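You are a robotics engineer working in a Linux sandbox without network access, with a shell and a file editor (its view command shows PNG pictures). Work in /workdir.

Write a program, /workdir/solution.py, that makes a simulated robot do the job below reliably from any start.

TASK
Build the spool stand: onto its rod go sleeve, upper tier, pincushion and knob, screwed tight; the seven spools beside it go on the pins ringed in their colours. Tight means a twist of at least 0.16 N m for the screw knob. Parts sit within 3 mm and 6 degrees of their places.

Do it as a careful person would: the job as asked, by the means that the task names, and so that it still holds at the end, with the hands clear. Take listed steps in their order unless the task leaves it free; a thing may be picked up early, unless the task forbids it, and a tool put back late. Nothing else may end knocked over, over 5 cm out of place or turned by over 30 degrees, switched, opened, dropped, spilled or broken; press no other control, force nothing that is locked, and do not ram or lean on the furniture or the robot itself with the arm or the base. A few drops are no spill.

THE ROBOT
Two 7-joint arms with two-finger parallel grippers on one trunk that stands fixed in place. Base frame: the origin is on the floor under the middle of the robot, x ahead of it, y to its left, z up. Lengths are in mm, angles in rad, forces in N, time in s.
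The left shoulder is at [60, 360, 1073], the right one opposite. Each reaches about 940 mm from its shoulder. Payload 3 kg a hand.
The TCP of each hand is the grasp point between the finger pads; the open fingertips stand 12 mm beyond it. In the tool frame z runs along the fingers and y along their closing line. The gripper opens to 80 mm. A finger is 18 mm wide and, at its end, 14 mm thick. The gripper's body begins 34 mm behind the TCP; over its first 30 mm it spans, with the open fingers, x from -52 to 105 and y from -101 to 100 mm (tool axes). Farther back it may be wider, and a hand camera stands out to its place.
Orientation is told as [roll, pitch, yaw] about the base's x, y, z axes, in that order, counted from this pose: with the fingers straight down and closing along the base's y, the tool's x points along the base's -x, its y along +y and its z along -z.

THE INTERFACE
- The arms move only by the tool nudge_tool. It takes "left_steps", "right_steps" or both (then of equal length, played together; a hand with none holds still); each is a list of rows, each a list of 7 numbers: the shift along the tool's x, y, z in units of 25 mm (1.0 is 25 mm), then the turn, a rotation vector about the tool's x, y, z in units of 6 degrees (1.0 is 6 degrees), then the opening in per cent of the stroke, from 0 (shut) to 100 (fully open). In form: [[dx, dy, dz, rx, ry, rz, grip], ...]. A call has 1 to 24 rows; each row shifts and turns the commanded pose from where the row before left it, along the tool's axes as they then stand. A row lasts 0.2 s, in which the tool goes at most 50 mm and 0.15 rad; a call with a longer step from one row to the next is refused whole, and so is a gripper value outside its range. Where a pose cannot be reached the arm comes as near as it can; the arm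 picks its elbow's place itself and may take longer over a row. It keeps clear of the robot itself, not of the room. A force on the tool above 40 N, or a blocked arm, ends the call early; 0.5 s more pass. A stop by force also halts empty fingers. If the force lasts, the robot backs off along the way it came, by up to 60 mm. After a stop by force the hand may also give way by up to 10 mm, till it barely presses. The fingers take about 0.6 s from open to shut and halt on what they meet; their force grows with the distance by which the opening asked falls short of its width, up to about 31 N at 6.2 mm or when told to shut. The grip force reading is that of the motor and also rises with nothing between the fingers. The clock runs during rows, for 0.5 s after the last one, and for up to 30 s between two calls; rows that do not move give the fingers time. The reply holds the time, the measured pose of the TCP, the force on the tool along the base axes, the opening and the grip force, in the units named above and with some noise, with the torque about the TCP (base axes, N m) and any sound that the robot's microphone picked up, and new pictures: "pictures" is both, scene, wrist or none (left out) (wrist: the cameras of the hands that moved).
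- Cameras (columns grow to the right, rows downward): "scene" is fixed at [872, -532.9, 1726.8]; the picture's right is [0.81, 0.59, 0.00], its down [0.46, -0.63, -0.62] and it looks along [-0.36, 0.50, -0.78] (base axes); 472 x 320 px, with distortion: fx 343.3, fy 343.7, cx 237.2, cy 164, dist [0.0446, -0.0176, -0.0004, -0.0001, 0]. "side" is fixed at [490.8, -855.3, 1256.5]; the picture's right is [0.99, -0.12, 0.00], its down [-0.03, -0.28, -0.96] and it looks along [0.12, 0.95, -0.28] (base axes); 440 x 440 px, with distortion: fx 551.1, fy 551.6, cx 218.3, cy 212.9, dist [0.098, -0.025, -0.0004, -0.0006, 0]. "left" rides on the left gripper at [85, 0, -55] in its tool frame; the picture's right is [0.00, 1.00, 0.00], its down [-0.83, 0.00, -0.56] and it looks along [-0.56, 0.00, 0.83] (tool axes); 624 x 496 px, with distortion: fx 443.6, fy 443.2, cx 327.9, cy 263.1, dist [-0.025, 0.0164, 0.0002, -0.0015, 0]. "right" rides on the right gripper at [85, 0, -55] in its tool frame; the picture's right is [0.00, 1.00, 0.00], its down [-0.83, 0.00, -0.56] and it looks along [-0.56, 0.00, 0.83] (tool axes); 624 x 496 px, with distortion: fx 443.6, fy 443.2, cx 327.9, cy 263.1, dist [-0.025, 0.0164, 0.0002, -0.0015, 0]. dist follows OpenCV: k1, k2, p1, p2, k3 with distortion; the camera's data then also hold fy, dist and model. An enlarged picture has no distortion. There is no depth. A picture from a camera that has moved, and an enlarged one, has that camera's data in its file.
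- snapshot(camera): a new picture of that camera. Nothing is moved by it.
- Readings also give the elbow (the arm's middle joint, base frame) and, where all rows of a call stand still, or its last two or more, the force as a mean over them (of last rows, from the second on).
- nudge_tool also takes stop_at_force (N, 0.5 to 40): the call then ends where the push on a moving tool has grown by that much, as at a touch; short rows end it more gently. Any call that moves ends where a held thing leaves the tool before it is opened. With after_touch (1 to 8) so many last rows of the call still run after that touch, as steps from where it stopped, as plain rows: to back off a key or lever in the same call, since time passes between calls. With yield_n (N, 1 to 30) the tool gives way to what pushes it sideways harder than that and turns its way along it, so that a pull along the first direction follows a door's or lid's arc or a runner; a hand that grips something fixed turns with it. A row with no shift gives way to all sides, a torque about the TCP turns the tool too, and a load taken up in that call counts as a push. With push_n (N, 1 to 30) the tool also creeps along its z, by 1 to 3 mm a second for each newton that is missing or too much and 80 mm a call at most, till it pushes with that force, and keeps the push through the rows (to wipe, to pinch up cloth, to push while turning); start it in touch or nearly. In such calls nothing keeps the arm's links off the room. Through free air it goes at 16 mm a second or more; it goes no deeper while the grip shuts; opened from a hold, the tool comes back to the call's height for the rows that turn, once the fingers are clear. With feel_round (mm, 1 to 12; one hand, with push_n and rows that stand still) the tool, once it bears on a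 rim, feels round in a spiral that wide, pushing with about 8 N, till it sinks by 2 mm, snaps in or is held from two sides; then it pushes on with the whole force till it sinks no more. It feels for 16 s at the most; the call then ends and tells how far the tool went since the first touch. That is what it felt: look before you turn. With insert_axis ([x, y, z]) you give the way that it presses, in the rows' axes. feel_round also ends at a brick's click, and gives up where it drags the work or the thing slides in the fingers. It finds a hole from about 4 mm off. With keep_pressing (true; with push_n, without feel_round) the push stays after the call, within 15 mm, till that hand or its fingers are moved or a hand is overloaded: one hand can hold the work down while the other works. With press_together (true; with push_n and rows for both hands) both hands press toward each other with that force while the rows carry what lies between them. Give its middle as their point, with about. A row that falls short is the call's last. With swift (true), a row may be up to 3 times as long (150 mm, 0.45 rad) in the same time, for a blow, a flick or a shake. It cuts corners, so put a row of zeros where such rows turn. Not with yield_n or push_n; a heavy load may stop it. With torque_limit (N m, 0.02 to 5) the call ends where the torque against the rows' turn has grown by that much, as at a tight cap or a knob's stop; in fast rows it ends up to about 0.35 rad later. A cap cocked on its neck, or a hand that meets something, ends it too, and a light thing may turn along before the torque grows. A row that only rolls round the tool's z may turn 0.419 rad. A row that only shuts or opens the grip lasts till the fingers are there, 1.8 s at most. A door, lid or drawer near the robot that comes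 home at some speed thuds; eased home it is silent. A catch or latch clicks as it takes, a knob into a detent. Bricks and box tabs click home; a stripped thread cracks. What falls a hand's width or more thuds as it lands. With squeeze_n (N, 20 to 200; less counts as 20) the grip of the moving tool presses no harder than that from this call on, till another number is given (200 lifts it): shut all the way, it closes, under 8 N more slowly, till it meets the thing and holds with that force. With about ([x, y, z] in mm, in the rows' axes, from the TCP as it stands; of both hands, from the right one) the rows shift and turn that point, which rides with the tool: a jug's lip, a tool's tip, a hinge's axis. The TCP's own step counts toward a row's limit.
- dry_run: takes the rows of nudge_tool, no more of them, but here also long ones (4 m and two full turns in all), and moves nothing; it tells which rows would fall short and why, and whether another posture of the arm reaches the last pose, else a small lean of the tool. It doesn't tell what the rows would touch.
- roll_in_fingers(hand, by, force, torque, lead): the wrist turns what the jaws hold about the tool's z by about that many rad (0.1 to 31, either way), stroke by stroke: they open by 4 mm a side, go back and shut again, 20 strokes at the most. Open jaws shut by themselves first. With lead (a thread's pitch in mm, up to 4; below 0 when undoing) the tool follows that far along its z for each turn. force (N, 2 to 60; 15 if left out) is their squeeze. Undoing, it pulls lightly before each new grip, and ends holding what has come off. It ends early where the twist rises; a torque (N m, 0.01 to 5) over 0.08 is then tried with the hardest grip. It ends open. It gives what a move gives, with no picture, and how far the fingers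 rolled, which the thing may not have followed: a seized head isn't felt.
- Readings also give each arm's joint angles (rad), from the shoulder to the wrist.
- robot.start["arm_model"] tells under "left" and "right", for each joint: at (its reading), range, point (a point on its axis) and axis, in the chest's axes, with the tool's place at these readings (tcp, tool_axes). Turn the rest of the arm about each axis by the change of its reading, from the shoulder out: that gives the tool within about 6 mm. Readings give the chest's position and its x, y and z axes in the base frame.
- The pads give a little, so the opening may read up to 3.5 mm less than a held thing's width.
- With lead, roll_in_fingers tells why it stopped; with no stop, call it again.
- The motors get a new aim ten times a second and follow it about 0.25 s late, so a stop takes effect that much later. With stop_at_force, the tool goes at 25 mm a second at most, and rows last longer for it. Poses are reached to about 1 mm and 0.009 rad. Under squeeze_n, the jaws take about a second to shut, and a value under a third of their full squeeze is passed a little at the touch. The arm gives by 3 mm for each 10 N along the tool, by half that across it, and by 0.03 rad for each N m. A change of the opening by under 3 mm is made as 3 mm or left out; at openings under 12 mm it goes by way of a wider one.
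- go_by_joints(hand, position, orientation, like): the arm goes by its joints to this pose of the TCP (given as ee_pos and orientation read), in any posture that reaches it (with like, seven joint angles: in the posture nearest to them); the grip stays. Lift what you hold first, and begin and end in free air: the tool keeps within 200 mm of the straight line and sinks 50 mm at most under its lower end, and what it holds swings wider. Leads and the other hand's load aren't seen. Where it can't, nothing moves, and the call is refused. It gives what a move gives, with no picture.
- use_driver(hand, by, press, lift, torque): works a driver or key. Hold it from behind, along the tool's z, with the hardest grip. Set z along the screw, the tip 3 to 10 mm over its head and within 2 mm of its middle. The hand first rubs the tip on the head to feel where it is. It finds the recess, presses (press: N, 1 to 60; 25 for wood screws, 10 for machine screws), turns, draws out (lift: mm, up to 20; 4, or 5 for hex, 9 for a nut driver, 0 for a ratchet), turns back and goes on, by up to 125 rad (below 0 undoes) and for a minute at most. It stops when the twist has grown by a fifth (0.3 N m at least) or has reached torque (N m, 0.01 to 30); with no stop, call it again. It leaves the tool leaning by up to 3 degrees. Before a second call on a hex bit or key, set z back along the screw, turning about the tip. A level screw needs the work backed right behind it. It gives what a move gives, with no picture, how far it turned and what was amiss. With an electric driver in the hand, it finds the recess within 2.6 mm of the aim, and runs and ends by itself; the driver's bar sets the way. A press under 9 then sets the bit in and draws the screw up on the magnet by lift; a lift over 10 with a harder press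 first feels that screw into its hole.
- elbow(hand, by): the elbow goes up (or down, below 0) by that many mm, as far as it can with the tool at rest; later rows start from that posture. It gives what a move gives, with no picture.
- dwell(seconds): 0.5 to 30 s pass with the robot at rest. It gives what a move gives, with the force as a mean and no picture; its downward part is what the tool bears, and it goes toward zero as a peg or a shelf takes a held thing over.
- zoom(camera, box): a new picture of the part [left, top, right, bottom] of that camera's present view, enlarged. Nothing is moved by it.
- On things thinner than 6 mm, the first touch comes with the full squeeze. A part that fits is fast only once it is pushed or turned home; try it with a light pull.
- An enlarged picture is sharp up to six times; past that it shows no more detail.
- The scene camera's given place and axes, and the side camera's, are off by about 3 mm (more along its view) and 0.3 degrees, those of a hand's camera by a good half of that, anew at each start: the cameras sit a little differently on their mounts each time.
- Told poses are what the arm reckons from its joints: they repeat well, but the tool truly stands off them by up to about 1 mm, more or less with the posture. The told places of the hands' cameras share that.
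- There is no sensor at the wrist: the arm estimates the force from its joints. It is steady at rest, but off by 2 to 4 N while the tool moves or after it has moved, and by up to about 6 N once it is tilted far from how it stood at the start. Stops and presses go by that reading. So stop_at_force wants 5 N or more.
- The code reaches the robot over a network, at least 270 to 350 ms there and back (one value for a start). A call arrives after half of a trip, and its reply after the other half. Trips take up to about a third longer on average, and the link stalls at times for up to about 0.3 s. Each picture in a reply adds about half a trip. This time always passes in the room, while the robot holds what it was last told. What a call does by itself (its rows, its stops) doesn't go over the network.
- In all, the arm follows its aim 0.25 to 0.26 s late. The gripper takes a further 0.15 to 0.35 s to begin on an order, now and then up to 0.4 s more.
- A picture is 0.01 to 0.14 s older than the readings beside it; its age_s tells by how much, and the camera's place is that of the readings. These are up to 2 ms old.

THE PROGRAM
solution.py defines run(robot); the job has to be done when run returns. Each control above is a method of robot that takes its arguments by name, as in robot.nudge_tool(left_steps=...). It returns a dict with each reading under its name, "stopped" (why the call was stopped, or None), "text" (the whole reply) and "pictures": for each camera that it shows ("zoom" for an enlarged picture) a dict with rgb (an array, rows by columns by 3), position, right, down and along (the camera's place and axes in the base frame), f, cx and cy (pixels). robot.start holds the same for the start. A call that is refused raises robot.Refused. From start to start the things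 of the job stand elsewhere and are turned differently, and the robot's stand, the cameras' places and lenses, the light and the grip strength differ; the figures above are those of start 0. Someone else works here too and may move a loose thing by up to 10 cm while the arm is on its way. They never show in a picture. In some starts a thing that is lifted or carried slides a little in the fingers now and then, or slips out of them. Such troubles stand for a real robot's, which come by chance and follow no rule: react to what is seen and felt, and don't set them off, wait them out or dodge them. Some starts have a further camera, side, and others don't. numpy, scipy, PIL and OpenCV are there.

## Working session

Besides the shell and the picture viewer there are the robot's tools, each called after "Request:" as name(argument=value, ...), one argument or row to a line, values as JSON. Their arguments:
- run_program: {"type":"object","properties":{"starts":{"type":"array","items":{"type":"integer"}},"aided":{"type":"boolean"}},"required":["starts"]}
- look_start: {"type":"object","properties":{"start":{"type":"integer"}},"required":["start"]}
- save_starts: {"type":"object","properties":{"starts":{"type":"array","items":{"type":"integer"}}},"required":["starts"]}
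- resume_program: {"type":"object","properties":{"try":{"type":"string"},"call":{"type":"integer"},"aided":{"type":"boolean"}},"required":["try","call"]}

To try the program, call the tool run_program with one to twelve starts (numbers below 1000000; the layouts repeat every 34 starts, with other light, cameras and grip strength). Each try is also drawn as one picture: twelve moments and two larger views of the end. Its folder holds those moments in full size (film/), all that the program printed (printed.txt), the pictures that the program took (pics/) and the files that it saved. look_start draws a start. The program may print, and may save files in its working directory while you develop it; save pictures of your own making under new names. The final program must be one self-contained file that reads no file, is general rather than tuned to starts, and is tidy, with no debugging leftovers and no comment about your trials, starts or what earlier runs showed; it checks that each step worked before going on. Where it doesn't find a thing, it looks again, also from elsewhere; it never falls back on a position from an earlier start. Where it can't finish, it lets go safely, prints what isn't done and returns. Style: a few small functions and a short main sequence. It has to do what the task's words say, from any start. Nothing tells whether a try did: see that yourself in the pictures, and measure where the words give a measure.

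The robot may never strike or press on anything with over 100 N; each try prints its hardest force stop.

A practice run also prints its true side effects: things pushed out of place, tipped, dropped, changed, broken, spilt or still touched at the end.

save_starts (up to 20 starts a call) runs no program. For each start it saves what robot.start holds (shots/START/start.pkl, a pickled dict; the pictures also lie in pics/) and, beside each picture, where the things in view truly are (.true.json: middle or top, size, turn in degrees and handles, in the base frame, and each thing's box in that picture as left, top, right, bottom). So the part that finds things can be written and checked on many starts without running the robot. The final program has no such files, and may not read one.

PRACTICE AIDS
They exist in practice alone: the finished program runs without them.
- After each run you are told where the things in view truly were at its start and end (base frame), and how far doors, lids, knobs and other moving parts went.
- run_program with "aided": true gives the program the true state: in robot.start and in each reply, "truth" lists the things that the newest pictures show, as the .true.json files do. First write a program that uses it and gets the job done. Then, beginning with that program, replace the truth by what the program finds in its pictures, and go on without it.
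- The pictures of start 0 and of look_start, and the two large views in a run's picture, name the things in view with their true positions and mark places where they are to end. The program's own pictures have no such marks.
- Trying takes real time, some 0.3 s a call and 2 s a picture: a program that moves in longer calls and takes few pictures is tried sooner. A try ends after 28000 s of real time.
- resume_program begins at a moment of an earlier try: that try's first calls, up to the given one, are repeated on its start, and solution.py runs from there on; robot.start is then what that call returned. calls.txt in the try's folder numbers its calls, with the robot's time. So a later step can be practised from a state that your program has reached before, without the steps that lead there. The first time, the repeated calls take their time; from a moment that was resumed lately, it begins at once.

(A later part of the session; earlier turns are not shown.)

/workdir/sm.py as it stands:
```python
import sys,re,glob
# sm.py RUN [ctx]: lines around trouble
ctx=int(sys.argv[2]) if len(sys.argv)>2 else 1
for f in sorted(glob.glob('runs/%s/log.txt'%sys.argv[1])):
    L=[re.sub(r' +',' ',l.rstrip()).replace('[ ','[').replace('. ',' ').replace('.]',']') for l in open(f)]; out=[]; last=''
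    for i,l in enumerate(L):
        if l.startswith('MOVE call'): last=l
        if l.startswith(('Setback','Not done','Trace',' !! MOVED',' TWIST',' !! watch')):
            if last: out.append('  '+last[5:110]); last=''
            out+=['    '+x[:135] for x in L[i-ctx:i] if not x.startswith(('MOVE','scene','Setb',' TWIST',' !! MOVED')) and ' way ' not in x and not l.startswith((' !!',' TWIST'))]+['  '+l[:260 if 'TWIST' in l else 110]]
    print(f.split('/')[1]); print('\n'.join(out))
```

Request:
run_program(
  starts=[89,99,76,91,92,93,94,98,100,101,68,69],
  aided=true,
)

```text
start 89: the program ran to its end; ended at 1102 s after 421 calls; force stops 0; side effects: none; picture: runs/020_start89/film.png
truly, at the start (base frame, mm): spool stand base middle [504.0, 408.0, 996.0], turned 125.0 degrees; brass sleeve middle [409.0, 476.0, 937.0], turned 25.0 degrees; upper tier middle [639.0, 313.0, 940.0], turned -48.0 degrees; pincushion middle [698.0, 171.0, 921.0], turned 5.0 degrees; red cotton spool middle [383.0, 513.0, 932.0], turned 144.0 degrees; blue cotton spool middle [575.0, 593.0, 932.0], turned 53.0 degrees; yellow cotton spool middle [304.0, 528.0, 932.0], turned -64.0 degrees; white cotton spool middle [512.0, 579.0, 932.0], turned 57.0 degrees; green cotton spool middle [252.0, 691.0, 932.0], turned -55.0 degrees; orange cotton spool middle [339.0, 468.0, 932.0], turned 83.0 degrees; purple cotton spool middle [407.0, 611.0, 932.0], turned -67.0 degrees; screw knob middle [713.0, 395.0, 919.0], turned -21.0 degrees; vacuum pump knob middle [629.0, 672.0, 1103.0], slid to -0.0 (shut 0.0, open 42.0); vacuum treat jar lid middle [628.0, 671.0, 1035.0], turned to -0.0 degrees (shut 0.0, open 100.0)
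truly, at the end (base frame, mm): spool stand base middle [504.0, 407.0, 996.0], turned 123.0 degrees; brass sleeve middle [503.0, 407.0, 961.0], turned 62.0 degrees; upper tier middle [503.0, 407.0, 1018.0], turned -111.0 degrees; pincushion middle [504.0, 407.0, 1059.0], turned 4.0 degrees; red cotton spool middle [458.0, 417.0, 956.0], turned -15.0 degrees; blue cotton spool middle [494.0, 361.0, 956.0], turned 126.0 degrees; yellow cotton spool middle [549.0, 397.0, 956.0], turned -101.0 degrees; white cotton spool middle [513.0, 452.0, 956.0], turned 11.0 degrees; green cotton spool middle [539.0, 394.0, 1018.0], turned -56.0 degrees; orange cotton spool middle [498.0, 444.0, 1018.0], turned 147.0 degrees; purple cotton spool middle [474.0, 382.0, 1018.0], turned -64.0 degrees; screw knob middle [504.0, 407.0, 1080.0], turned -30.0 degrees
truly, parts that move: vacuum pump knob slides from 0 (shut) to 42 (open) mm: -0 at the start, -0 to -0 on the way, -0 at the end; vacuum treat jar lid turns from 0 (shut) to 100 (open) degrees: -0 at the start, -0 to -0 on the way, -0 at the end; bobbin winder crank turns from 0 (shut) to 360 (open) degrees: 0 at the start, 0 to 0 on the way, 0 at the end; winder bobbin cup turns from 0 (shut) to 360 (open) degrees: 0 at the start, 0 to 0 on the way, 0 at the end; vacuum release button slides from 0 (shut) to 3 (open) mm: -0 at the start, -0 to -0 on the way, -0 at the end; tester contact slides from 0 (shut) to 22 (open) mm: -0 at the start, -0 to -0 on the way, -0 at the end; thread drawer slides from 0 (shut) to 361 (open) mm: 0 at the start, 0 to 0 on the way, 0 at the end
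Setback: the fingers missed the yellow spool
The stand is built and its knob is tight.
END calls 421 time 1101.0 cpu 82

start 99: the program ran to its end; ended at 1399 s after 563 calls; force stops 0; side effects: none; picture: runs/020_start99/film.png
truly, at the start (base frame, mm): spool stand base middle [792.0, -85.0, 996.0], turned 160.0 degrees; brass sleeve middle [698.0, -416.0, 937.0], turned 6.0 degrees; upper tier middle [746.0, -259.0, 940.0], turned -96.0 degrees; pincushion middle [630.0, -282.0, 921.0], turned 140.0 degrees; red cotton spool middle [636.0, 161.0, 932.0], turned -4.0 degrees; blue cotton spool middle [768.0, 66.0, 932.0], turned 86.0 degrees; yellow cotton spool middle [743.0, 266.0, 932.0], turned -141.0 degrees; white cotton spool middle [789.0, 134.0, 932.0], turned -24.0 degrees; green cotton spool middle [846.0, 203.0, 932.0], turned -13.0 degrees; orange cotton spool middle [622.0, -110.0, 932.0], turned -76.0 degrees; purple cotton spool middle [637.0, -1.0, 932.0], turned -126.0 degrees; screw knob middle [786.0, -359.0, 919.0], turned -46.0 degrees; tester contact middle [910.0, -316.0, 943.0], slid to -0.0 (shut 0.0, open 22.0); cell tester middle [930.0, -280.0, 926.0], turned -90.0 degrees; thread reel middle [920.0, -430.0, 936.0], turned -90.0 degrees; bobbin winder crank middle [875.0, 230.0, 961.0], turned to 0.0 degrees (shut 0.0, open 360.0)
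truly, at the end (base frame, mm): spool stand base middle [758.0, -62.0, 996.0], turned 180.0 degrees; brass sleeve middle [758.0, -62.0, 961.0], turned 4.0 degrees; upper tier middle [759.0, -62.0, 1018.0], turned -153.0 degrees; pincushion middle [758.0, -63.0, 1059.0], turned 139.0 degrees; red cotton spool middle [725.0, -96.0, 956.0], turned -2.0 degrees; blue cotton spool middle [792.0, -96.0, 956.0], turned 168.0 degrees; yellow cotton spool middle [792.0, -29.0, 956.0], turned -125.0 degrees; white cotton spool middle [725.0, -29.0, 956.0], turned 74.0 degrees; green cotton spool middle [776.0, -97.0, 1018.0], turned 39.0 degrees; orange cotton spool middle [780.0, -30.0, 1018.0], turned -143.0 degrees; purple cotton spool middle [720.0, -60.0, 1018.0], turned -126.0 degrees; screw knob middle [786.0, -359.0, 919.0], turned -46.0 degrees
truly, parts that move: tester contact slides from 0 (shut) to 22 (open) mm: -0 at the start, -0 to -0 on the way, -0 at the end; bobbin winder crank turns from 0 (shut) to 360 (open) degrees: 0 at the start, 0 to 0 on the way, -0 at the end; vacuum pump knob slides from 0 (shut) to 42 (open) mm: -0 at the start, -0 to -0 on the way, -0 at the end; vacuum treat jar lid turns from 0 (shut) to 100 (open) degrees: -0 at the start, -0 to -0 on the way, -0 at the end; vacuum release button slides from 0 (shut) to 3 (open) mm: -0 at the start, -0 to -0 on the way, -0 at the end; winder bobbin cup turns from 0 (shut) to 360 (open) degrees: 0 at the start, 0 to 0 on the way, -0 at the end; thread drawer slides from 0 (shut) to 361 (open) mm: 0 at the start, 0 to 0 on the way, 0 at the end
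Setback: the red spool is not where it was
Setback: stopped in row 7 (left hand): the held thing left the tool; the commanded pose is now the measured on
Setback: there is no way to mount the knob
Setback: there is no way to mount the knob
Setback: there is no way to mount the knob
Setback: there is no way to mount the knob
Setback: there is no way to mount the knob
Not done: the knob is not mounted; the knob is not known to be tight
END calls 563 time 1368.7 cpu 340

start 76: the program ran to its end; ended at 1461 s after 560 calls; force stops 0; side effects: none; picture: runs/020_start76/film.png
truly, at the start (base frame, mm): spool stand base middle [643.0, -47.0, 996.0], turned -88.0 degrees; brass sleeve middle [723.0, -341.0, 937.0], turned 121.0 degrees; upper tier middle [745.0, -223.0, 940.0], turned -102.0 degrees; pincushion middle [590.0, -167.0, 921.0], turned -97.0 degrees; red cotton spool middle [605.0, 105.0, 932.0], turned -82.0 degrees; blue cotton spool middle [665.0, 58.0, 932.0], turned 177.0 degrees; yellow cotton spool middle [651.0, 185.0, 932.0], turned 158.0 degrees; white cotton spool middle [800.0, 143.0, 932.0], turned -7.0 degrees; green cotton spool middle [717.0, 250.0, 932.0], turned -8.0 degrees; orange cotton spool middle [595.0, 55.0, 932.0], turned 180.0 degrees; purple cotton spool middle [717.0, 76.0, 932.0], turned 175.0 degrees; screw knob middle [631.0, -313.0, 919.0], turned 84.0 degrees; bobbin winder crank middle [825.0, 280.0, 961.0], turned to 0.0 degrees (shut 0.0, open 360.0); winder bobbin cup middle [895.0, 245.0, 958.0], turned to 0.0 degrees (shut 0.0, open 360.0); vacuum pump knob middle [920.0, 30.0, 1103.0], slid to -0.0 (shut 0.0, open 42.0); vacuum treat jar lid middle [918.0, 30.0, 1035.0], turned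 to -0.0 degrees (shut 0.0, open 100.0)
truly, at the end (base frame, mm): spool stand base middle [643.0, -48.0, 996.0], turned -94.0 degrees; brass sleeve middle [643.0, -48.0, 961.0], turned 145.0 degrees; upper tier middle [643.0, -48.0, 1018.0], turned -160.0 degrees; pincushion middle [643.0, -48.0, 1059.0], turned -118.0 degrees; red cotton spool middle [674.0, -83.0, 956.0], turned -51.0 degrees; blue cotton spool middle [678.0, -17.0, 956.0], turned -153.0 degrees; yellow cotton spool middle [667.0, -19.0, 1018.0], turned -46.0 degrees; white cotton spool middle [608.0, -78.0, 956.0], turned -12.0 degrees; green cotton spool middle [655.0, -83.0, 1018.0], turned -32.0 degrees; orange cotton spool middle [611.0, -13.0, 956.0], turned 167.0 degrees; purple cotton spool middle [606.0, -41.0, 1018.0], turned 174.0 degrees; screw knob middle [643.0, -48.0, 1080.0], turned 61.0 degrees
truly, parts that move: bobbin winder crank turns from 0 (shut) to 360 (open) degrees: 0 at the start, 0 to 0 on the way, 0 at the end; winder bobbin cup turns from 0 (shut) to 360 (open) degrees: 0 at the start, 0 to 0 on the way, 0 at the end; vacuum pump knob slides from 0 (shut) to 42 (open) mm: -0 at the start, -0 to -0 on the way, -0 at the end; vacuum treat jar lid turns from 0 (shut) to 100 (open) degrees: -0 at the start, -0 to -0 on the way, -0 at the end; tester contact slides from 0 (shut) to 22 (open) mm: -0 at the start, -0 to -0 on the way, -0 at the end; vacuum release button slides from 0 (shut) to 3 (open) mm: -0 at the start, -0 to -0 on the way, -0 at the end; thread drawer slides from 0 (shut) to 361 (open) mm: 0 at the start, 0 to 0 on the way, 0 at the end
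Setback: stopped in row 3 (left hand): the held thing left the tool; the commanded pose is now the measured on
Setback: the fingers missed the purple spool
Setback: the knob is not where it was
Not done: the knob is not known to be tight
END calls 560 time 1430.3 cpu 276

start 91: the program ran to its end; ended at 1253 s after 461 calls; force stops 0; side effects: none; picture: runs/020_start91/film.png
truly, at the start (base frame, mm): spool stand base middle [640.0, 20.0, 996.0], turned 26.0 degrees; brass sleeve middle [598.0, 154.0, 937.0], turned 31.0 degrees; upper tier middle [733.0, -166.0, 940.0], turned -29.0 degrees; pincushion middle [593.0, -226.0, 921.0], turned -86.0 degrees; red cotton spool middle [656.0, 271.0, 932.0], turned 173.0 degrees; blue cotton spool middle [781.0, 173.0, 932.0], turned -135.0 degrees; yellow cotton spool middle [682.0, 410.0, 932.0], turned 3.0 degrees; white cotton spool middle [703.0, 159.0, 932.0], turned 92.0 degrees; green cotton spool middle [826.0, 270.0, 932.0], turned -99.0 degrees; orange cotton spool middle [549.0, 224.0, 932.0], turned -45.0 degrees; purple cotton spool middle [754.0, 256.0, 932.0], turned 114.0 degrees; screw knob middle [605.0, -144.0, 919.0], turned 175.0 degrees; bobbin winder crank middle [825.0, 380.0, 961.0], turned to 0.0 degrees (shut 0.0, open 360.0); winder bobbin cup middle [895.0, 345.0, 958.0], turned to 0.0 degrees (shut 0.0, open 360.0)
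truly, at the end (base frame, mm): spool stand base middle [640.0, 36.0, 996.0], turned 6.0 degrees; brass sleeve middle [640.0, 35.0, 961.0], turned 26.0 degrees; upper tier middle [640.0, 35.0, 1018.0], turned -48.0 degrees; pincushion middle [640.0, 35.0, 1059.0], turned -101.0 degrees; red cotton spool middle [669.0, 71.0, 956.0], turned 124.0 degrees; blue cotton spool middle [604.0, 65.0, 956.0], turned -155.0 degrees; yellow cotton spool middle [610.0, -1.0, 956.0], turned 2.0 degrees; white cotton spool middle [676.0, 6.0, 956.0], turned 48.0 degrees; green cotton spool middle [668.0, 60.0, 1018.0], turned -146.0 degrees; orange cotton spool middle [604.0, 47.0, 1018.0], turned -80.0 degrees; purple cotton spool middle [648.0, -1.0, 1018.0], turned 135.0 degrees; screw knob middle [640.0, 36.0, 1080.0], turned 148.0 degrees
truly, parts that move: bobbin winder crank turns from 0 (shut) to 360 (open) degrees: 0 at the start, 0 to 0 on the way, 0 at the end; winder bobbin cup turns from 0 (shut) to 360 (open) degrees: 0 at the start, 0 to 0 on the way, 0 at the end; vacuum pump knob slides from 0 (shut) to 42 (open) mm: -0 at the start, -0 to -0 on the way, -0 at the end; vacuum treat jar lid turns from 0 (shut) to 100 (open) degrees: -0 at the start, -0 to -0 on the way, -0 at the end; vacuum release button slides from 0 (shut) to 3 (open) mm: -0 at the start, -0 to -0 on the way, -0 at the end; tester contact slides from 0 (shut) to 22 (open) mm: -0 at the start, -0 to -0 on the way, -0 at the end; thread drawer slides from 0 (shut) to 361 (open) mm: 0 at the start, 0 to 0 on the way, 0 at the end
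Setback: stopped in row 5 (left hand): the held thing left the tool; the commanded pose is now the measured on
Setback: the base is not where it was
The stand is built and its knob is tight.
END calls 461 time 1222.6 cpu 142

start 92: the program ran to its end; ended at 1399 s after 513 calls; force stops 0; side effects: none; picture: runs/020_start92/film.png
truly, at the start (base frame, mm): spool stand base middle [764.0, 14.0, 996.0], turned 96.0 degrees; brass sleeve middle [583.0, -115.0, 937.0], turned -143.0 degrees; upper tier middle [726.0, -184.0, 940.0], turned -114.0 degrees; pincushion middle [642.0, -57.0, 921.0], turned 97.0 degrees; red cotton spool middle [589.0, 198.0, 932.0], turned -60.0 degrees; blue cotton spool middle [625.0, 24.0, 932.0], turned -12.0 degrees; yellow cotton spool middle [665.0, 361.0, 932.0], turned -34.0 degrees; white cotton spool middle [775.0, 255.0, 932.0], turned 117.0 degrees; green cotton spool middle [704.0, 210.0, 932.0], turned -138.0 degrees; orange cotton spool middle [566.0, 28.0, 932.0], turned -179.0 degrees; purple cotton spool middle [719.0, 130.0, 932.0], turned -65.0 degrees; screw knob middle [602.0, -294.0, 919.0], turned 70.0 degrees; bobbin winder crank middle [825.0, 330.0, 961.0], turned to 0.0 degrees (shut 0.0, open 360.0); vacuum pump knob middle [920.0, 80.0, 1103.0], slid to -0.0 (shut 0.0, open 42.0)
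truly, at the end (base frame, mm): spool stand base middle [724.0, 36.0, 996.0], turned 95.0 degrees; brass sleeve middle [724.0, 36.0, 961.0], turned -123.0 degrees; upper tier middle [725.0, 35.0, 1018.0], turned -145.0 degrees; pincushion middle [725.0, 36.0, 1059.0], turned 95.0 degrees; red cotton spool middle [689.0, 66.0, 956.0], turned -79.0 degrees; blue cotton spool middle [694.0, 0.0, 956.0], turned -6.0 degrees; yellow cotton spool middle [760.0, 6.0, 956.0], turned -37.0 degrees; white cotton spool middle [754.0, 71.0, 956.0], turned -139.0 degrees; green cotton spool middle [747.0, 5.0, 1018.0], turned -159.0 degrees; orange cotton spool middle [741.0, 70.0, 1018.0], turned -134.0 degrees; purple cotton spool middle [688.0, 32.0, 1018.0], turned 0.0 degrees; screw knob middle [724.0, 36.0, 1080.0], turned 70.0 degrees
truly, parts that move: bobbin winder crank turns from 0 (shut) to 360 (open) degrees: 0 at the start, 0 to 0 on the way, 0 at the end; vacuum pump knob slides from 0 (shut) to 42 (open) mm: -0 at the start, -0 to -0 on the way, -0 at the end; vacuum treat jar lid turns from 0 (shut) to 100 (open) degrees: -0 at the start, -0 to -0 on the way, -0 at the end; vacuum release button slides from 0 (shut) to 3 (open) mm: -0 at the start, -0 to -0 on the way, -0 at the end; tester contact slides from 0 (shut) to 22 (open) mm: -0 at the start, -0 to -0 on the way, -0 at the end; winder bobbin cup turns from 0 (shut) to 360 (open) degrees: 0 at the start, 0 to 0 on the way, 0 at the end; thread drawer slides from 0 (shut) to 361 (open) mm: 0 at the start, 0 to 0 on the way, 0 at the end
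Setback: the sleeve does not go onto its seat
Setback: stopped in row 7 (left hand): the held thing left the tool; the commanded pose is now the measured on
The stand is built and its knob is tight.
END calls 513 time 1398.3 cpu 145

start 93: the program ran to its end; ended at 1144 s after 425 calls; force stops 0; side effects: none; picture: runs/020_start93/film.png
truly, at the start (base frame, mm): spool stand base middle [673.0, -74.0, 996.0], turned 179.0 degrees; brass sleeve middle [772.0, 63.0, 937.0], turned -71.0 degrees; upper tier middle [700.0, -319.0, 940.0], turned -156.0 degrees; pincushion middle [690.0, -193.0, 921.0], turned -2.0 degrees; red cotton spool middle [576.0, 110.0, 932.0], turned 179.0 degrees; blue cotton spool middle [719.0, 94.0, 932.0], turned 160.0 degrees; yellow cotton spool middle [677.0, 302.0, 932.0], turned -44.0 degrees; white cotton spool middle [781.0, 127.0, 932.0], turned 18.0 degrees; green cotton spool middle [623.0, 228.0, 932.0], turned -70.0 degrees; orange cotton spool middle [587.0, 34.0, 932.0], turned -150.0 degrees; purple cotton spool middle [654.0, 46.0, 932.0], turned 22.0 degrees; screw knob middle [580.0, -288.0, 919.0], turned 3.0 degrees; tester contact middle [860.0, -266.0, 943.0], slid to -0.0 (shut 0.0, open 22.0); bobbin winder crank middle [825.0, 280.0, 961.0], turned to 0.0 degrees (shut 0.0, open 360.0); thread reel middle [870.0, -380.0, 936.0], turned -90.0 degrees; cell tester middle [880.0, -230.0, 926.0], turned -90.0 degrees
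truly, at the end (base frame, mm): spool stand base middle [673.0, -74.0, 996.0], turned 180.0 degrees; brass sleeve middle [674.0, -75.0, 961.0], turned -72.0 degrees; upper tier middle [674.0, -75.0, 1018.0], turned -160.0 degrees; pincushion middle [674.0, -74.0, 1059.0], turned -68.0 degrees; red cotton spool middle [641.0, -107.0, 956.0], turned -179.0 degrees; blue cotton spool middle [706.0, -107.0, 956.0], turned -132.0 degrees; yellow cotton spool middle [706.0, -42.0, 956.0], turned -44.0 degrees; white cotton spool middle [640.0, -41.0, 956.0], turned 21.0 degrees; green cotton spool middle [687.0, -111.0, 1018.0], turned 20.0 degrees; orange cotton spool middle [698.0, -46.0, 1018.0], turned -96.0 degrees; purple cotton spool middle [636.0, -68.0, 1018.0], turned 52.0 degrees; screw knob middle [673.0, -74.0, 1080.0], turned 4.0 degrees
truly, parts that move: tester contact slides from 0 (shut) to 22 (open) mm: -0 at the start, -0 to -0 on the way, -0 at the end; bobbin winder crank turns from 0 (shut) to 360 (open) degrees: 0 at the start, 0 to 0 on the way, 0 at the end; winder bobbin cup turns from 0 (shut) to 360 (open) degrees: 0 at the start, 0 to 0 on the way, 0 at the end; vacuum pump knob slides from 0 (shut) to 42 (open) mm: -0 at the start, -0 to -0 on the way, -0 at the end; vacuum treat jar lid turns from 0 (shut) to 100 (open) degrees: -0 at the start, -0 to -0 on the way, -0 at the end; vacuum release button slides from 0 (shut) to 3 (open) mm: -0 at the start, -0 to -0 on the way, -0 at the end; thread drawer slides from 0 (shut) to 361 (open) mm: 0 at the start, 0 to 0 on the way, 0 at the end; button drawer slides from 0 (shut) to 361 (open) mm: 0 at the start, 0 to 0 on the way, 0 at the end
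Setback: the white spool is not where it was
The stand is built and its knob is tight.
END calls 425 time 1143.4 cpu 93

start 94: the program ran to its end; ended at 944 s after 347 calls; force stops 0; side effects: none; picture: runs/020_start94/film.png
truly, at the start (base frame, mm): spool stand base middle [687.0, -8.0, 996.0], turned -8.0 degrees; brass sleeve middle [828.0, 30.0, 937.0], turned -97.0 degrees; upper tier middle [727.0, -169.0, 940.0], turned -92.0 degrees; pincushion middle [750.0, -298.0, 921.0], turned 110.0 degrees; red cotton spool middle [589.0, 131.0, 932.0], turned -46.0 degrees; blue cotton spool middle [744.0, 109.0, 932.0], turned -165.0 degrees; yellow cotton spool middle [592.0, 219.0, 932.0], turned 4.0 degrees; white cotton spool middle [780.0, 194.0, 932.0], turned -176.0 degrees; green cotton spool middle [580.0, 277.0, 932.0], turned 57.0 degrees; orange cotton spool middle [574.0, 17.0, 932.0], turned 70.0 degrees; purple cotton spool middle [708.0, 184.0, 932.0], turned 17.0 degrees; screw knob middle [624.0, -229.0, 919.0], turned 93.0 degrees; tester contact middle [860.0, -216.0, 943.0], slid to -0.0 (shut 0.0, open 22.0); thread reel middle [870.0, -330.0, 936.0], turned -90.0 degrees; cell tester middle [880.0, -180.0, 926.0], turned -90.0 degrees; bobbin winder crank middle [825.0, 330.0, 961.0], turned to 0.0 degrees (shut 0.0, open 360.0)
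truly, at the end (base frame, mm): spool stand base middle [687.0, -8.0, 996.0], turned -8.0 degrees; brass sleeve middle [687.0, -8.0, 961.0], turned -81.0 degrees; upper tier middle [687.0, -7.0, 1018.0], turned -153.0 degrees; pincushion middle [687.0, -8.0, 1059.0], turned 109.0 degrees; red cotton spool middle [725.0, 20.0, 956.0], turned -62.0 degrees; blue cotton spool middle [659.0, 30.0, 956.0], turned 159.0 degrees; yellow cotton spool middle [649.0, -37.0, 956.0], turned -26.0 degrees; white cotton spool middle [716.0, -46.0, 956.0], turned -124.0 degrees; green cotton spool middle [705.0, -41.0, 1018.0], turned 55.0 degrees; orange cotton spool middle [708.0, 25.0, 1018.0], turned -35.0 degrees; purple cotton spool middle [649.0, -6.0, 1018.0], turned 16.0 degrees; screw knob middle [687.0, -8.0, 1080.0], turned 92.0 degrees
truly, parts that move: tester contact slides from 0 (shut) to 22 (open) mm: -0 at the start, -0 to -0 on the way, -0 at the end; bobbin winder crank turns from 0 (shut) to 360 (open) degrees: 0 at the start, 0 to 0 on the way, 0 at the end; vacuum pump knob slides from 0 (shut) to 42 (open) mm: -0 at the start, -0 to -0 on the way, -0 at the end; vacuum treat jar lid turns from 0 (shut) to 100 (open) degrees: -0 at the start, -0 to -0 on the way, -0 at the end; vacuum release button slides from 0 (shut) to 3 (open) mm: -0 at the start, -0 to -0 on the way, -0 at the end; stud press lever turns from 0 (shut) to 42 (open) degrees: -0 at the start, -0 to -0 on the way, -0 at the end; thread drawer slides from 0 (shut) to 361 (open) mm: 0 at the start, 0 to 0 on the way, 0 at the end; winder bobbin cup turns from 0 (shut) to 360 (open) degrees: 0 at the start, 0 to 0 on the way, 0 at the end
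The stand is built and its knob is tight.
END calls 347 time 943.7 cpu 50

start 98: the program ran to its end; ended at 1154 s after 406 calls; force stops 0; side effects: none; picture: runs/020_start98/film.png
truly, at the start (base frame, mm): spool stand base middle [763.0, -215.0, 996.0], turned -11.0 degrees; brass sleeve middle [676.0, -383.0, 937.0], turned 126.0 degrees; upper tier middle [791.0, -401.0, 940.0], turned 82.0 degrees; pincushion middle [670.0, -483.0, 921.0], turned -67.0 degrees; red cotton spool middle [617.0, 31.0, 932.0], turned -108.0 degrees; blue cotton spool middle [798.0, -89.0, 932.0], turned 24.0 degrees; yellow cotton spool middle [605.0, 203.0, 932.0], turned 162.0 degrees; white cotton spool middle [862.0, -96.0, 932.0], turned -1.0 degrees; green cotton spool middle [709.0, 174.0, 932.0], turned 56.0 degrees; orange cotton spool middle [732.0, -97.0, 932.0], turned -36.0 degrees; purple cotton spool middle [778.0, -2.0, 932.0], turned -132.0 degrees; screw knob middle [636.0, -222.0, 919.0], turned 3.0 degrees; bobbin winder crank middle [875.0, 180.0, 961.0], turned to 0.0 degrees (shut 0.0, open 360.0); winder bobbin cup middle [945.0, 145.0, 958.0], turned to 0.0 degrees (shut 0.0, open 360.0); vacuum pump knob middle [970.0, -70.0, 1103.0], slid to -0.0 (shut 0.0, open 42.0)
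truly, at the end (base frame, mm): spool stand base middle [763.0, -199.0, 996.0], turned -30.0 degrees; brass sleeve middle [763.0, -199.0, 961.0], turned 115.0 degrees; upper tier middle [763.0, -199.0, 1018.0], turned 56.0 degrees; pincushion middle [763.0, -199.0, 1059.0], turned -85.0 degrees; red cotton spool middle [809.0, -186.0, 956.0], turned -36.0 degrees; blue cotton spool middle [751.0, -154.0, 956.0], turned 8.0 degrees; yellow cotton spool middle [718.0, -212.0, 956.0], turned 129.0 degrees; white cotton spool middle [775.0, -244.0, 956.0], turned 42.0 degrees; green cotton spool middle [732.0, -178.0, 1018.0], turned 38.0 degrees; orange cotton spool middle [761.0, -236.0, 1018.0], turned -86.0 degrees; purple cotton spool middle [797.0, -182.0, 1018.0], turned -119.0 degrees; screw knob middle [763.0, -199.0, 1080.0], turned -15.0 degrees
truly, parts that move: bobbin winder crank turns from 0 (shut) to 360 (open) degrees: 0 at the start, 0 to 0 on the way, 0 at the end; winder bobbin cup turns from 0 (shut) to 360 (open) degrees: 0 at the start, 0 to 0 on the way, 0 at the end; vacuum pump knob slides from 0 (shut) to 42 (open) mm: -0 at the start, -0 to -0 on the way, -0 at the end; vacuum treat jar lid turns from 0 (shut) to 100 (open) degrees: -0 at the start, -0 to -0 on the way, -0 at the end; vacuum release button slides from 0 (shut) to 3 (open) mm: -0 at the start, -0 to -0 on the way, -0 at the end; tester contact slides from 0 (shut) to 22 (open) mm: -0 at the start, -0 to -0 on the way, -0 at the end; thread drawer slides from 0 (shut) to 361 (open) mm: 0 at the start, 0 to 0 on the way, 0 at the end; button drawer slides from 0 (shut) to 361 (open) mm: 0 at the start, 0 to 0 on the way, 0 at the end
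Setback: the base is not where it was
The stand is built and its knob is tight.
END calls 406 time 1123.5 cpu 108

start 100: the program ran to its end; ended at 1180 s after 441 calls; force stops 0; side effects: none; picture: runs/020_start100/film.png
truly, at the start (base frame, mm): spool stand base middle [794.0, 80.0, 996.0], turned 107.0 degrees; brass sleeve middle [771.0, -88.0, 937.0], turned -18.0 degrees; upper tier middle [683.0, -111.0, 940.0], turned -95.0 degrees; pincushion middle [782.0, -246.0, 921.0], turned 150.0 degrees; red cotton spool middle [610.0, 264.0, 932.0], turned -67.0 degrees; blue cotton spool middle [624.0, 192.0, 932.0], turned 144.0 degrees; yellow cotton spool middle [750.0, 210.0, 932.0], turned 171.0 degrees; white cotton spool middle [870.0, 218.0, 932.0], turned -122.0 degrees; green cotton spool middle [679.0, 338.0, 932.0], turned 154.0 degrees; orange cotton spool middle [644.0, 64.0, 932.0], turned 35.0 degrees; purple cotton spool middle [696.0, 221.0, 932.0], turned 179.0 degrees; screw knob middle [716.0, -255.0, 919.0], turned -4.0 degrees; vacuum pump knob middle [970.0, 180.0, 1103.0], slid to -0.0 (shut 0.0, open 42.0); bobbin winder crank middle [875.0, 430.0, 961.0], turned to 0.0 degrees (shut 0.0, open 360.0); vacuum treat jar lid middle [968.0, 180.0, 1035.0], turned to -0.0 degrees (shut 0.0, open 100.0)
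truly, at the end (base frame, mm): spool stand base middle [757.0, 78.0, 996.0], turned 97.0 degrees; brass sleeve middle [757.0, 78.0, 961.0], turned -17.0 degrees; upper tier middle [757.0, 78.0, 1018.0], turned -142.0 degrees; pincushion middle [757.0, 78.0, 1059.0], turned 147.0 degrees; red cotton spool middle [720.0, 107.0, 956.0], turned -83.0 degrees; blue cotton spool middle [728.0, 41.0, 956.0], turned 143.0 degrees; yellow cotton spool middle [794.0, 50.0, 956.0], turned -125.0 degrees; white cotton spool middle [786.0, 115.0, 956.0], turned -145.0 degrees; green cotton spool middle [779.0, 48.0, 1018.0], turned 153.0 degrees; orange cotton spool middle [771.0, 114.0, 1018.0], turned -34.0 degrees; purple cotton spool middle [719.0, 74.0, 1018.0], turned -175.0 degrees; screw knob middle [757.0, 78.0, 1080.0], turned -6.0 degrees
truly, parts that move: vacuum pump knob slides from 0 (shut) to 42 (open) mm: -0 at the start, -0 to -0 on the way, -0 at the end; bobbin winder crank turns from 0 (shut) to 360 (open) degrees: 0 at the start, 0 to 0 on the way, 0 at the end; vacuum treat jar lid turns from 0 (shut) to 100 (open) degrees: -0 at the start, -0 to -0 on the way, -0 at the end; vacuum release button slides from 0 (shut) to 3 (open) mm: -0 at the start, -0 to -0 on the way, -0 at the end; tester contact slides from 0 (shut) to 22 (open) mm: -0 at the start, -0 to -0 on the way, -0 at the end; stud press lever turns from 0 (shut) to 42 (open) degrees: -0 at the start, -0 to -0 on the way, -0 at the end; thread drawer slides from 0 (shut) to 361 (open) mm: 0 at the start, 0 to 0 on the way, 0 at the end; winder bobbin cup turns from 0 (shut) to 360 (open) degrees: 0 at the start, 0 to 0 on the way, 0 at the end
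Setback: something is under the base
The stand is built and its knob is tight.
END calls 441 time 1179.6 cpu 101

start 101: the program ran to its end; ended at 1363 s after 494 calls; force stops 0; side effects: none; picture: runs/020_start101/film.png
truly, at the start (base frame, mm): spool stand base middle [729.0, -5.0, 996.0], turned -90.0 degrees; brass sleeve middle [587.0, 67.0, 937.0], turned 56.0 degrees; upper tier middle [707.0, -228.0, 940.0], turned -119.0 degrees; pincushion middle [585.0, -85.0, 921.0], turned 92.0 degrees; red cotton spool middle [677.0, 226.0, 932.0], turned -89.0 degrees; blue cotton spool middle [735.0, 97.0, 932.0], turned 83.0 degrees; yellow cotton spool middle [582.0, 194.0, 932.0], turned 20.0 degrees; white cotton spool middle [697.0, 160.0, 932.0], turned 74.0 degrees; green cotton spool middle [606.0, 327.0, 932.0], turned 36.0 degrees; orange cotton spool middle [588.0, 121.0, 932.0], turned -85.0 degrees; purple cotton spool middle [645.0, 136.0, 932.0], turned -94.0 degrees; screw knob middle [570.0, -254.0, 919.0], turned 92.0 degrees; bobbin winder crank middle [825.0, 330.0, 961.0], turned to 0.0 degrees (shut 0.0, open 360.0); winder bobbin cup middle [895.0, 295.0, 958.0], turned to 0.0 degrees (shut 0.0, open 360.0); vacuum pump knob middle [920.0, 80.0, 1103.0], slid to -0.0 (shut 0.0, open 42.0)
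truly, at the end (base frame, mm): spool stand base middle [729.0, -5.0, 996.0], turned -90.0 degrees; brass sleeve middle [730.0, -5.0, 961.0], turned 61.0 degrees; upper tier middle [729.0, -5.0, 1018.0], turned -147.0 degrees; pincushion middle [729.0, -5.0, 1059.0], turned 91.0 degrees; red cotton spool middle [762.0, -38.0, 956.0], turned -45.0 degrees; blue cotton spool middle [763.0, 28.0, 956.0], turned 98.0 degrees; yellow cotton spool middle [697.0, 28.0, 956.0], turned 4.0 degrees; white cotton spool middle [696.0, -38.0, 956.0], turned 72.0 degrees; green cotton spool middle [750.0, -37.0, 1018.0], turned 96.0 degrees; orange cotton spool middle [747.0, 29.0, 1018.0], turned -173.0 degrees; purple cotton spool middle [692.0, -7.0, 1018.0], turned -90.0 degrees; screw knob middle [729.0, -5.0, 1080.0], turned 93.0 degrees
truly, parts that move: bobbin winder crank turns from 0 (shut) to 360 (open) degrees: 0 at the start, 0 to 0 on the way, 0 at the end; winder bobbin cup turns from 0 (shut) to 360 (open) degrees: 0 at the start, 0 to 0 on the way, 0 at the end; vacuum pump knob slides from 0 (shut) to 42 (open) mm: -0 at the start, -0 to -0 on the way, -0 at the end; vacuum treat jar lid turns from 0 (shut) to 100 (open) degrees: -0 at the start, -0 to -0 on the way, -0 at the end; vacuum release button slides from 0 (shut) to 3 (open) mm: -0 at the start, -0 to -0 on the way, -0 at the end; tester contact slides from 0 (shut) to 22 (open) mm: -0 at the start, -0 to -0 on the way, -0 at the end; thread drawer slides from 0 (shut) to 361 (open) mm: 0 at the start, 0 to 0 on the way, 0 at the end; stud press lever turns from 0 (shut) to 42 (open) degrees: -0 at the start, -0 to -0 on the way, -0 at the end
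Setback: the red spool is not where it was
Setback: stopped in row 6 (left hand): the held thing left the tool; the commanded pose is now the measured on
Setback: stopped in row 3 (left hand): the held thing left the tool; the commanded pose is now the measured on
The stand is built and its knob is tight.
END calls 494 time 1362.3 cpu 178

start 68: the program ran to its end; ended at 1056 s after 398 calls; force stops 0; side effects: none; picture: runs/020_start68/film.png
truly, at the start (base frame, mm): spool stand base middle [690.0, 30.0, 996.0], turned -90.0 degrees; brass sleeve middle [565.0, -236.0, 937.0], turned -67.0 degrees; upper tier middle [697.0, -152.0, 940.0], turned -145.0 degrees; pincushion middle [658.0, -355.0, 921.0], turned -8.0 degrees; red cotton spool middle [597.0, 172.0, 932.0], turned -151.0 degrees; blue cotton spool middle [727.0, 160.0, 932.0], turned -106.0 degrees; yellow cotton spool middle [671.0, 282.0, 932.0], turned -108.0 degrees; white cotton spool middle [878.0, -5.0, 932.0], turned 139.0 degrees; green cotton spool middle [773.0, 237.0, 932.0], turned 57.0 degrees; orange cotton spool middle [579.0, 80.0, 932.0], turned -56.0 degrees; purple cotton spool middle [787.0, 141.0, 932.0], turned 72.0 degrees; screw knob middle [799.0, 47.0, 919.0], turned 61.0 degrees; bobbin winder crank middle [825.0, 380.0, 961.0], turned to 0.0 degrees (shut 0.0, open 360.0); vacuum pump knob middle [920.0, 130.0, 1103.0], slid to -0.0 (shut 0.0, open 42.0); tester contact middle [860.0, -166.0, 943.0], slid to -0.0 (shut 0.0, open 22.0)
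truly, at the end (base frame, mm): spool stand base middle [690.0, 29.0, 996.0], turned -91.0 degrees; brass sleeve middle [690.0, 29.0, 961.0], turned -69.0 degrees; upper tier middle [690.0, 30.0, 1018.0], turned -147.0 degrees; pincushion middle [690.0, 30.0, 1059.0], turned -10.0 degrees; red cotton spool middle [722.0, -4.0, 956.0], turned -60.0 degrees; blue cotton spool middle [724.0, 62.0, 956.0], turned -125.0 degrees; yellow cotton spool middle [658.0, 64.0, 956.0], turned -109.0 degrees; white cotton spool middle [656.0, -3.0, 956.0], turned 130.0 degrees; green cotton spool middle [710.0, -2.0, 1018.0], turned 18.0 degrees; orange cotton spool middle [707.0, 64.0, 1018.0], turned -22.0 degrees; purple cotton spool middle [652.0, 27.0, 1018.0], turned 71.0 degrees; screw knob middle [690.0, 29.0, 1080.0], turned 74.0 degrees
truly, parts that move: bobbin winder crank turns from 0 (shut) to 360 (open) degrees: 0 at the start, 0 to 0 on the way, 0 at the end; vacuum pump knob slides from 0 (shut) to 42 (open) mm: -0 at the start, -0 to -0 on the way, -0 at the end; tester contact slides from 0 (shut) to 22 (open) mm: -0 at the start, -0 to -0 on the way, -0 at the end; winder bobbin cup turns from 0 (shut) to 360 (open) degrees: 0 at the start, 0 to 0 on the way, 0 at the end; vacuum treat jar lid turns from 0 (shut) to 100 (open) degrees: -0 at the start, -0 to -0 on the way, -0 at the end; vacuum release button slides from 0 (shut) to 3 (open) mm: -0 at the start, -0 to -0 on the way, -0 at the end; thread drawer slides from 0 (shut) to 361 (open) mm: 0 at the start, 0 to 0 on the way, 0 at the end
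The stand is built and its knob is tight.
END calls 398 time 1055.0 cpu 52

start 69: the program ran to its end; ended at 1122 s after 422 calls; force stops 0; side effects: none; picture: runs/020_start69/film.png
truly, at the start (base frame, mm): spool stand base middle [690.0, -70.0, 996.0], turned -90.0 degrees; brass sleeve middle [821.0, -28.0, 937.0], turned -167.0 degrees; upper tier middle [755.0, -243.0, 940.0], turned -86.0 degrees; pincushion middle [589.0, -214.0, 921.0], turned 168.0 degrees; red cotton spool middle [599.0, 85.0, 932.0], turned 2.0 degrees; blue cotton spool middle [738.0, 40.0, 932.0], turned -107.0 degrees; yellow cotton spool middle [563.0, 182.0, 932.0], turned 67.0 degrees; white cotton spool middle [775.0, 135.0, 932.0], turned -43.0 degrees; green cotton spool middle [772.0, 219.0, 932.0], turned 153.0 degrees; orange cotton spool middle [583.0, -129.0, 932.0], turned 135.0 degrees; purple cotton spool middle [713.0, 112.0, 932.0], turned -124.0 degrees; screw knob middle [643.0, -392.0, 919.0], turned 80.0 degrees; bobbin winder crank middle [825.0, 280.0, 961.0], turned to 0.0 degrees (shut 0.0, open 360.0); winder bobbin cup middle [895.0, 245.0, 958.0], turned to 0.0 degrees (shut 0.0, open 360.0); vacuum pump knob middle [920.0, 30.0, 1103.0], slid to -0.0 (shut 0.0, open 42.0); vacuum treat jar lid middle [918.0, 30.0, 1035.0], turned to -0.0 degrees (shut 0.0, open 100.0)
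truly, at the end (base frame, mm): spool stand base middle [691.0, -71.0, 996.0], turned -98.0 degrees; brass sleeve middle [691.0, -71.0, 961.0], turned 170.0 degrees; upper tier middle [691.0, -70.0, 1018.0], turned -47.0 degrees; pincushion middle [691.0, -70.0, 1059.0], turned 165.0 degrees; red cotton spool middle [720.0, -108.0, 956.0], turned 82.0 degrees; blue cotton spool middle [728.0, -41.0, 956.0], turned -144.0 degrees; yellow cotton spool middle [663.0, -34.0, 956.0], turned 39.0 degrees; white cotton spool middle [654.0, -99.0, 956.0], turned -49.0 degrees; green cotton spool middle [719.0, -44.0, 1018.0], turned 35.0 degrees; orange cotton spool middle [655.0, -59.0, 1018.0], turned 130.0 degrees; purple cotton spool middle [700.0, -107.0, 1018.0], turned -31.0 degrees; screw knob middle [691.0, -71.0, 1080.0], turned 57.0 degrees
truly, parts that move: bobbin winder crank turns from 0 (shut) to 360 (open) degrees: 0 at the start, 0 to 0 on the way, 0 at the end; winder bobbin cup turns from 0 (shut) to 360 (open) degrees: 0 at the start, 0 to 0 on the way, 0 at the end; vacuum pump knob slides from 0 (shut) to 42 (open) mm: -0 at the start, -0 to -0 on the way, -0 at the end; vacuum treat jar lid turns from 0 (shut) to 100 (open) degrees: -0 at the start, -0 to -0 on the way, -0 at the end; tester contact slides from 0 (shut) to 22 (open) mm: -0 at the start, -0 to -0 on the way, -0 at the end; vacuum release button slides from 0 (shut) to 3 (open) mm: -0 at the start, -0 to -0 on the way, -0 at the end; thread drawer slides from 0 (shut) to 361 (open) mm: 0 at the start, 0 to 0 on the way, 0 at the end
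Setback: the pincushion is not where it was
The stand is built and its knob is tight.
END calls 422 time 1121.5 cpu 108
```

```bash
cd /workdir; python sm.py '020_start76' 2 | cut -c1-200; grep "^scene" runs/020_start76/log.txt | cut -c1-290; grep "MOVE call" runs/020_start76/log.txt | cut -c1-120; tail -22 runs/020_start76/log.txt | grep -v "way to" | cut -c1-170
```

```text
020_start76
  call 232 yellow spool seat left take [652 184 947 0 0] leave [664 -15 1033 45 0] cost 1
  Setback: stopped in row 3 (left hand): the held thing left the tool; the commanded pose is now the measured on
  call 339 purple spool seat left take [718 75 947 -150 0] leave [604 -45 1033 -180 0] cost 2
  Setback: the fingers missed the purple spool
  call 435 knob seat right take [632 -314 927 0 0] leave [643 -48 1087 0 0] cost 5
   TWIST False 30:0.02 30:0.09 27:0.15 23:0.13 19:0.15 16:0.23 13:0.32 9:0.29 5:0.23 1:0.10 -2:-0.01 -6:0.18 -9:0.30 -13:0.33 -16:0.23 -20:0.11 -23:0.04 -27:0.04 -28:-0.11
   TWIST False 30:-0.20 30:-0.21 27:-0.03 23:0.19 20:0.18 16:0.34 13:0.32 9:0.30 5:0.19 1:0.19 -2:0.21 -6:0.10 -10:0.10 -13:0.22 -16:0.36 -20:0.25 -24:0.19 -27:0.21 -28:-0.09
   TWIST False 30:-0.14 30:-0.15 27:0.04 23:0.07 20:0.02 17:0.20 13:0.31 9:0.11 6:0.11 2:0.08 -2:0.09 -6:0.03 -9:-0.13 -12:0.09 -16:0.31 -19:0.20 -23:0.16 -27:0.17 -27:-0.02
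  Setback: the knob is not where it was
    trim 0.0
  Not done: the knob is not known to be tight
scene 37 12 base [643. -48.] tier [ 745. -224.] pinc [ 590. -168.] oran [596.  54.] red  [606. 104.] yell [652. 184.] blue [665.  57.] purp [718.  75.] gree [718. 249.] whit [801. 142.] knob [ 632. -314.] slee [ 723. -342.]
scene 280 11 base [643. -48.] slee^ [643. -48.] red ^ [679. -79.] blue^ [675. -13.] whit^ [612. -83.] oran^ [608. -17.] tier^ [643. -48.] gree^ [660. -82.] purp [718.  75.] knob [ 632. -313.] yell_ [662. 198.]
scene 308 12 base [643. -48.] slee^ [643. -48.] red ^ [679. -79.] blue^ [675. -13.] whit^ [612. -83.] oran^ [608. -17.] tier^ [643. -48.] gree^ [660. -82.] pinc [ 590. -168.] purp [718.  75.] knob [ 632. -313.] yell_ [662. 198.]
scene 382 12 base [644. -48.] slee^ [644. -48.] red ^ [679. -80.] blue^ [675. -13.] whit^ [613. -83.] oran^ [608. -17.] tier^ [643. -48.] gree^ [659. -83.] yell^ [664. -18.] pinc [ 590. -168.] purp [770.  10.] knob [ 632. -314.]
scene 559 12 base [643. -49.] slee^ [643. -49.] red ^ [674. -84.] blue^ [678. -17.] whit^ [608. -80.] oran^ [611. -14.] tier^ [643. -48.] gree^ [655. -84.] yell^ [668. -20.] purp^ [606. -41.] pinc^ [643. -48.] knob^ [643. -49.]
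MOVE call 38 sleeve seat right take [ 720. -347.  956. -120.  -70.] leave [643. -54. 980. -90. -70.] cost 10
MOVE call 70 red spool seat right take [606. 104. 947.  52.  10.] leave [677. -79. 971.  90.  10.] cost 2
MOVE call 98 blue spool seat left take [ 665.   57.  947. -120.   10.] leave [675. -12. 971. -82.  10.] cost 2
MOVE call 125 white spool seat left take [801. 142. 947.   0.  10.] leave [612. -83. 971.   0.  10.] cost 1
MOVE call 152 orange spool seat left take [596.  54. 947. -22.  30.] leave [610. -15. 971. -30.  30.] cost 2
MOVE call 178 tier seat right take [ 740. -226.  963.   22.   45.] leave [ 639.  -45. 1041.  -30.   45.] cost 4
MOVE call 205 green spool seat left take [718. 249. 947. -45.   0.] leave [ 660.  -81. 1033.  -60.    0.] cost 1
MOVE call 232 yellow spool seat left take [652. 184. 947.   0.   0.] leave [ 664.  -15. 1033.   45.    0.] cost 1
MOVE call 309 yellow spool seat left take [ 686.  228.  932. -129.   20.] leave [ 667.  -11. 1034.   60.  -70.] cost 5
MOVE call 339 purple spool seat left take [ 718.   75.  947. -150.    0.] leave [ 604.  -45. 1033. -180.    0.] cost 2
MOVE call 383 purple spool seat left take [770.  10. 947. -15.  20.] leave [ 605.  -45. 1033.   -8.   20.] cost 8
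MOVE call 409 pincushion seat left take [ 590. -168.  927.   22.    0.] leave [ 644.  -48. 1065.    8.    0.] cost 1
MOVE call 435 knob seat right take [ 632. -314.  927.    0.    0.] leave [ 643.  -48. 1087.    0.    0.] cost 5
  440  1033s sight knob         at [ 631.1 -312.4  910. ] d [-0.5  1.1  0. ] tilt 0.0 share 0.38 err [ 0.1  0.6 -0.8] truetilt 0
  445  1042s load  knob         at [ 630.9 -313.7  980.4] d [0.1 0.  0. ] tilt 0.1 share 0.50 err [-0.   0.3 -1.3] truetilt 0
  448  1050s load  knob         at [ 642.4  -47.7 1094.2] d [-0.1 -0.2  0.2] tilt 0.0 share 0.45 err [ 0.4  0.3 -0.5] truetilt 0
  448  1050s sight base         at [642.7 -47.9 910. ] d [-0.4 -0.1  0. ] tilt 0.0 share 0.60 err [-0.3 -0.9 -0. ] truetilt 0
  454  1058s lowered left 8.5
   !! stopped 457 the twist at the wrist rose to the torque asked for
  TWIST False 30:0.02 30:0.09 27:0.15 23:0.13 19:0.15 16:0.23 13:0.32 9:0.29 5:0.23 1:0.10 -2:-0.01 -6:0.18 -9:0.30 -13:0.33 -16:0.23 -20:0.11 -23:0.04 -27:0.04 -28:-0.11
   !! stopped 478 the twist at the wrist rose to the torque asked for
  TWIST False 30:-0.20 30:-0.21 27:-0.03 23:0.19 20:0.18 16:0.34 13:0.32 9:0.30 5:0.19 1:0.19 -2:0.21 -6:0.10 -10:0.10 -13:0.22 -16:0.36 -20:0.25 -24:0.19 -27:0.21 -28:-0
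   !! stopped 499 the twist at the wrist rose to the torque asked for
  TWIST False 30:-0.14 30:-0.15 27:0.04 23:0.07 20:0.02 17:0.20 13:0.31 9:0.11 6:0.11 2:0.08 -2:0.09 -6:0.03 -9:-0.13 -12:0.09 -16:0.31 -19:0.20 -23:0.16 -27:0.17 -27:-0.
  522  1355s sight base         at [643.1 -48.2 910. ] d [ 0.4 -0.3  0. ] tilt 0.0 share 0.57 err [ 0.1 -0.2 -0. ] truetilt 0
  522  1355s sight knob         at [ 643.1  -48.2 1070. ] d [0. 0. 0.] tilt 0.0 share 0.33 err [ 0.1 -0.2 -1.8] truetilt 0
Setback: the knob is not where it was
scene 559 12 base [643. -49.] slee^ [643. -49.] red ^ [674. -84.] blue^ [678. -17.] whit^ [608. -80.] oran^ [611. -14.] tier^ [643. -48.] gree^ [655. -84.] yell^ [668. -2
trim 0.0
Not done: the knob is not known to be tight
END calls 560 time 1430.3 cpu 276
```

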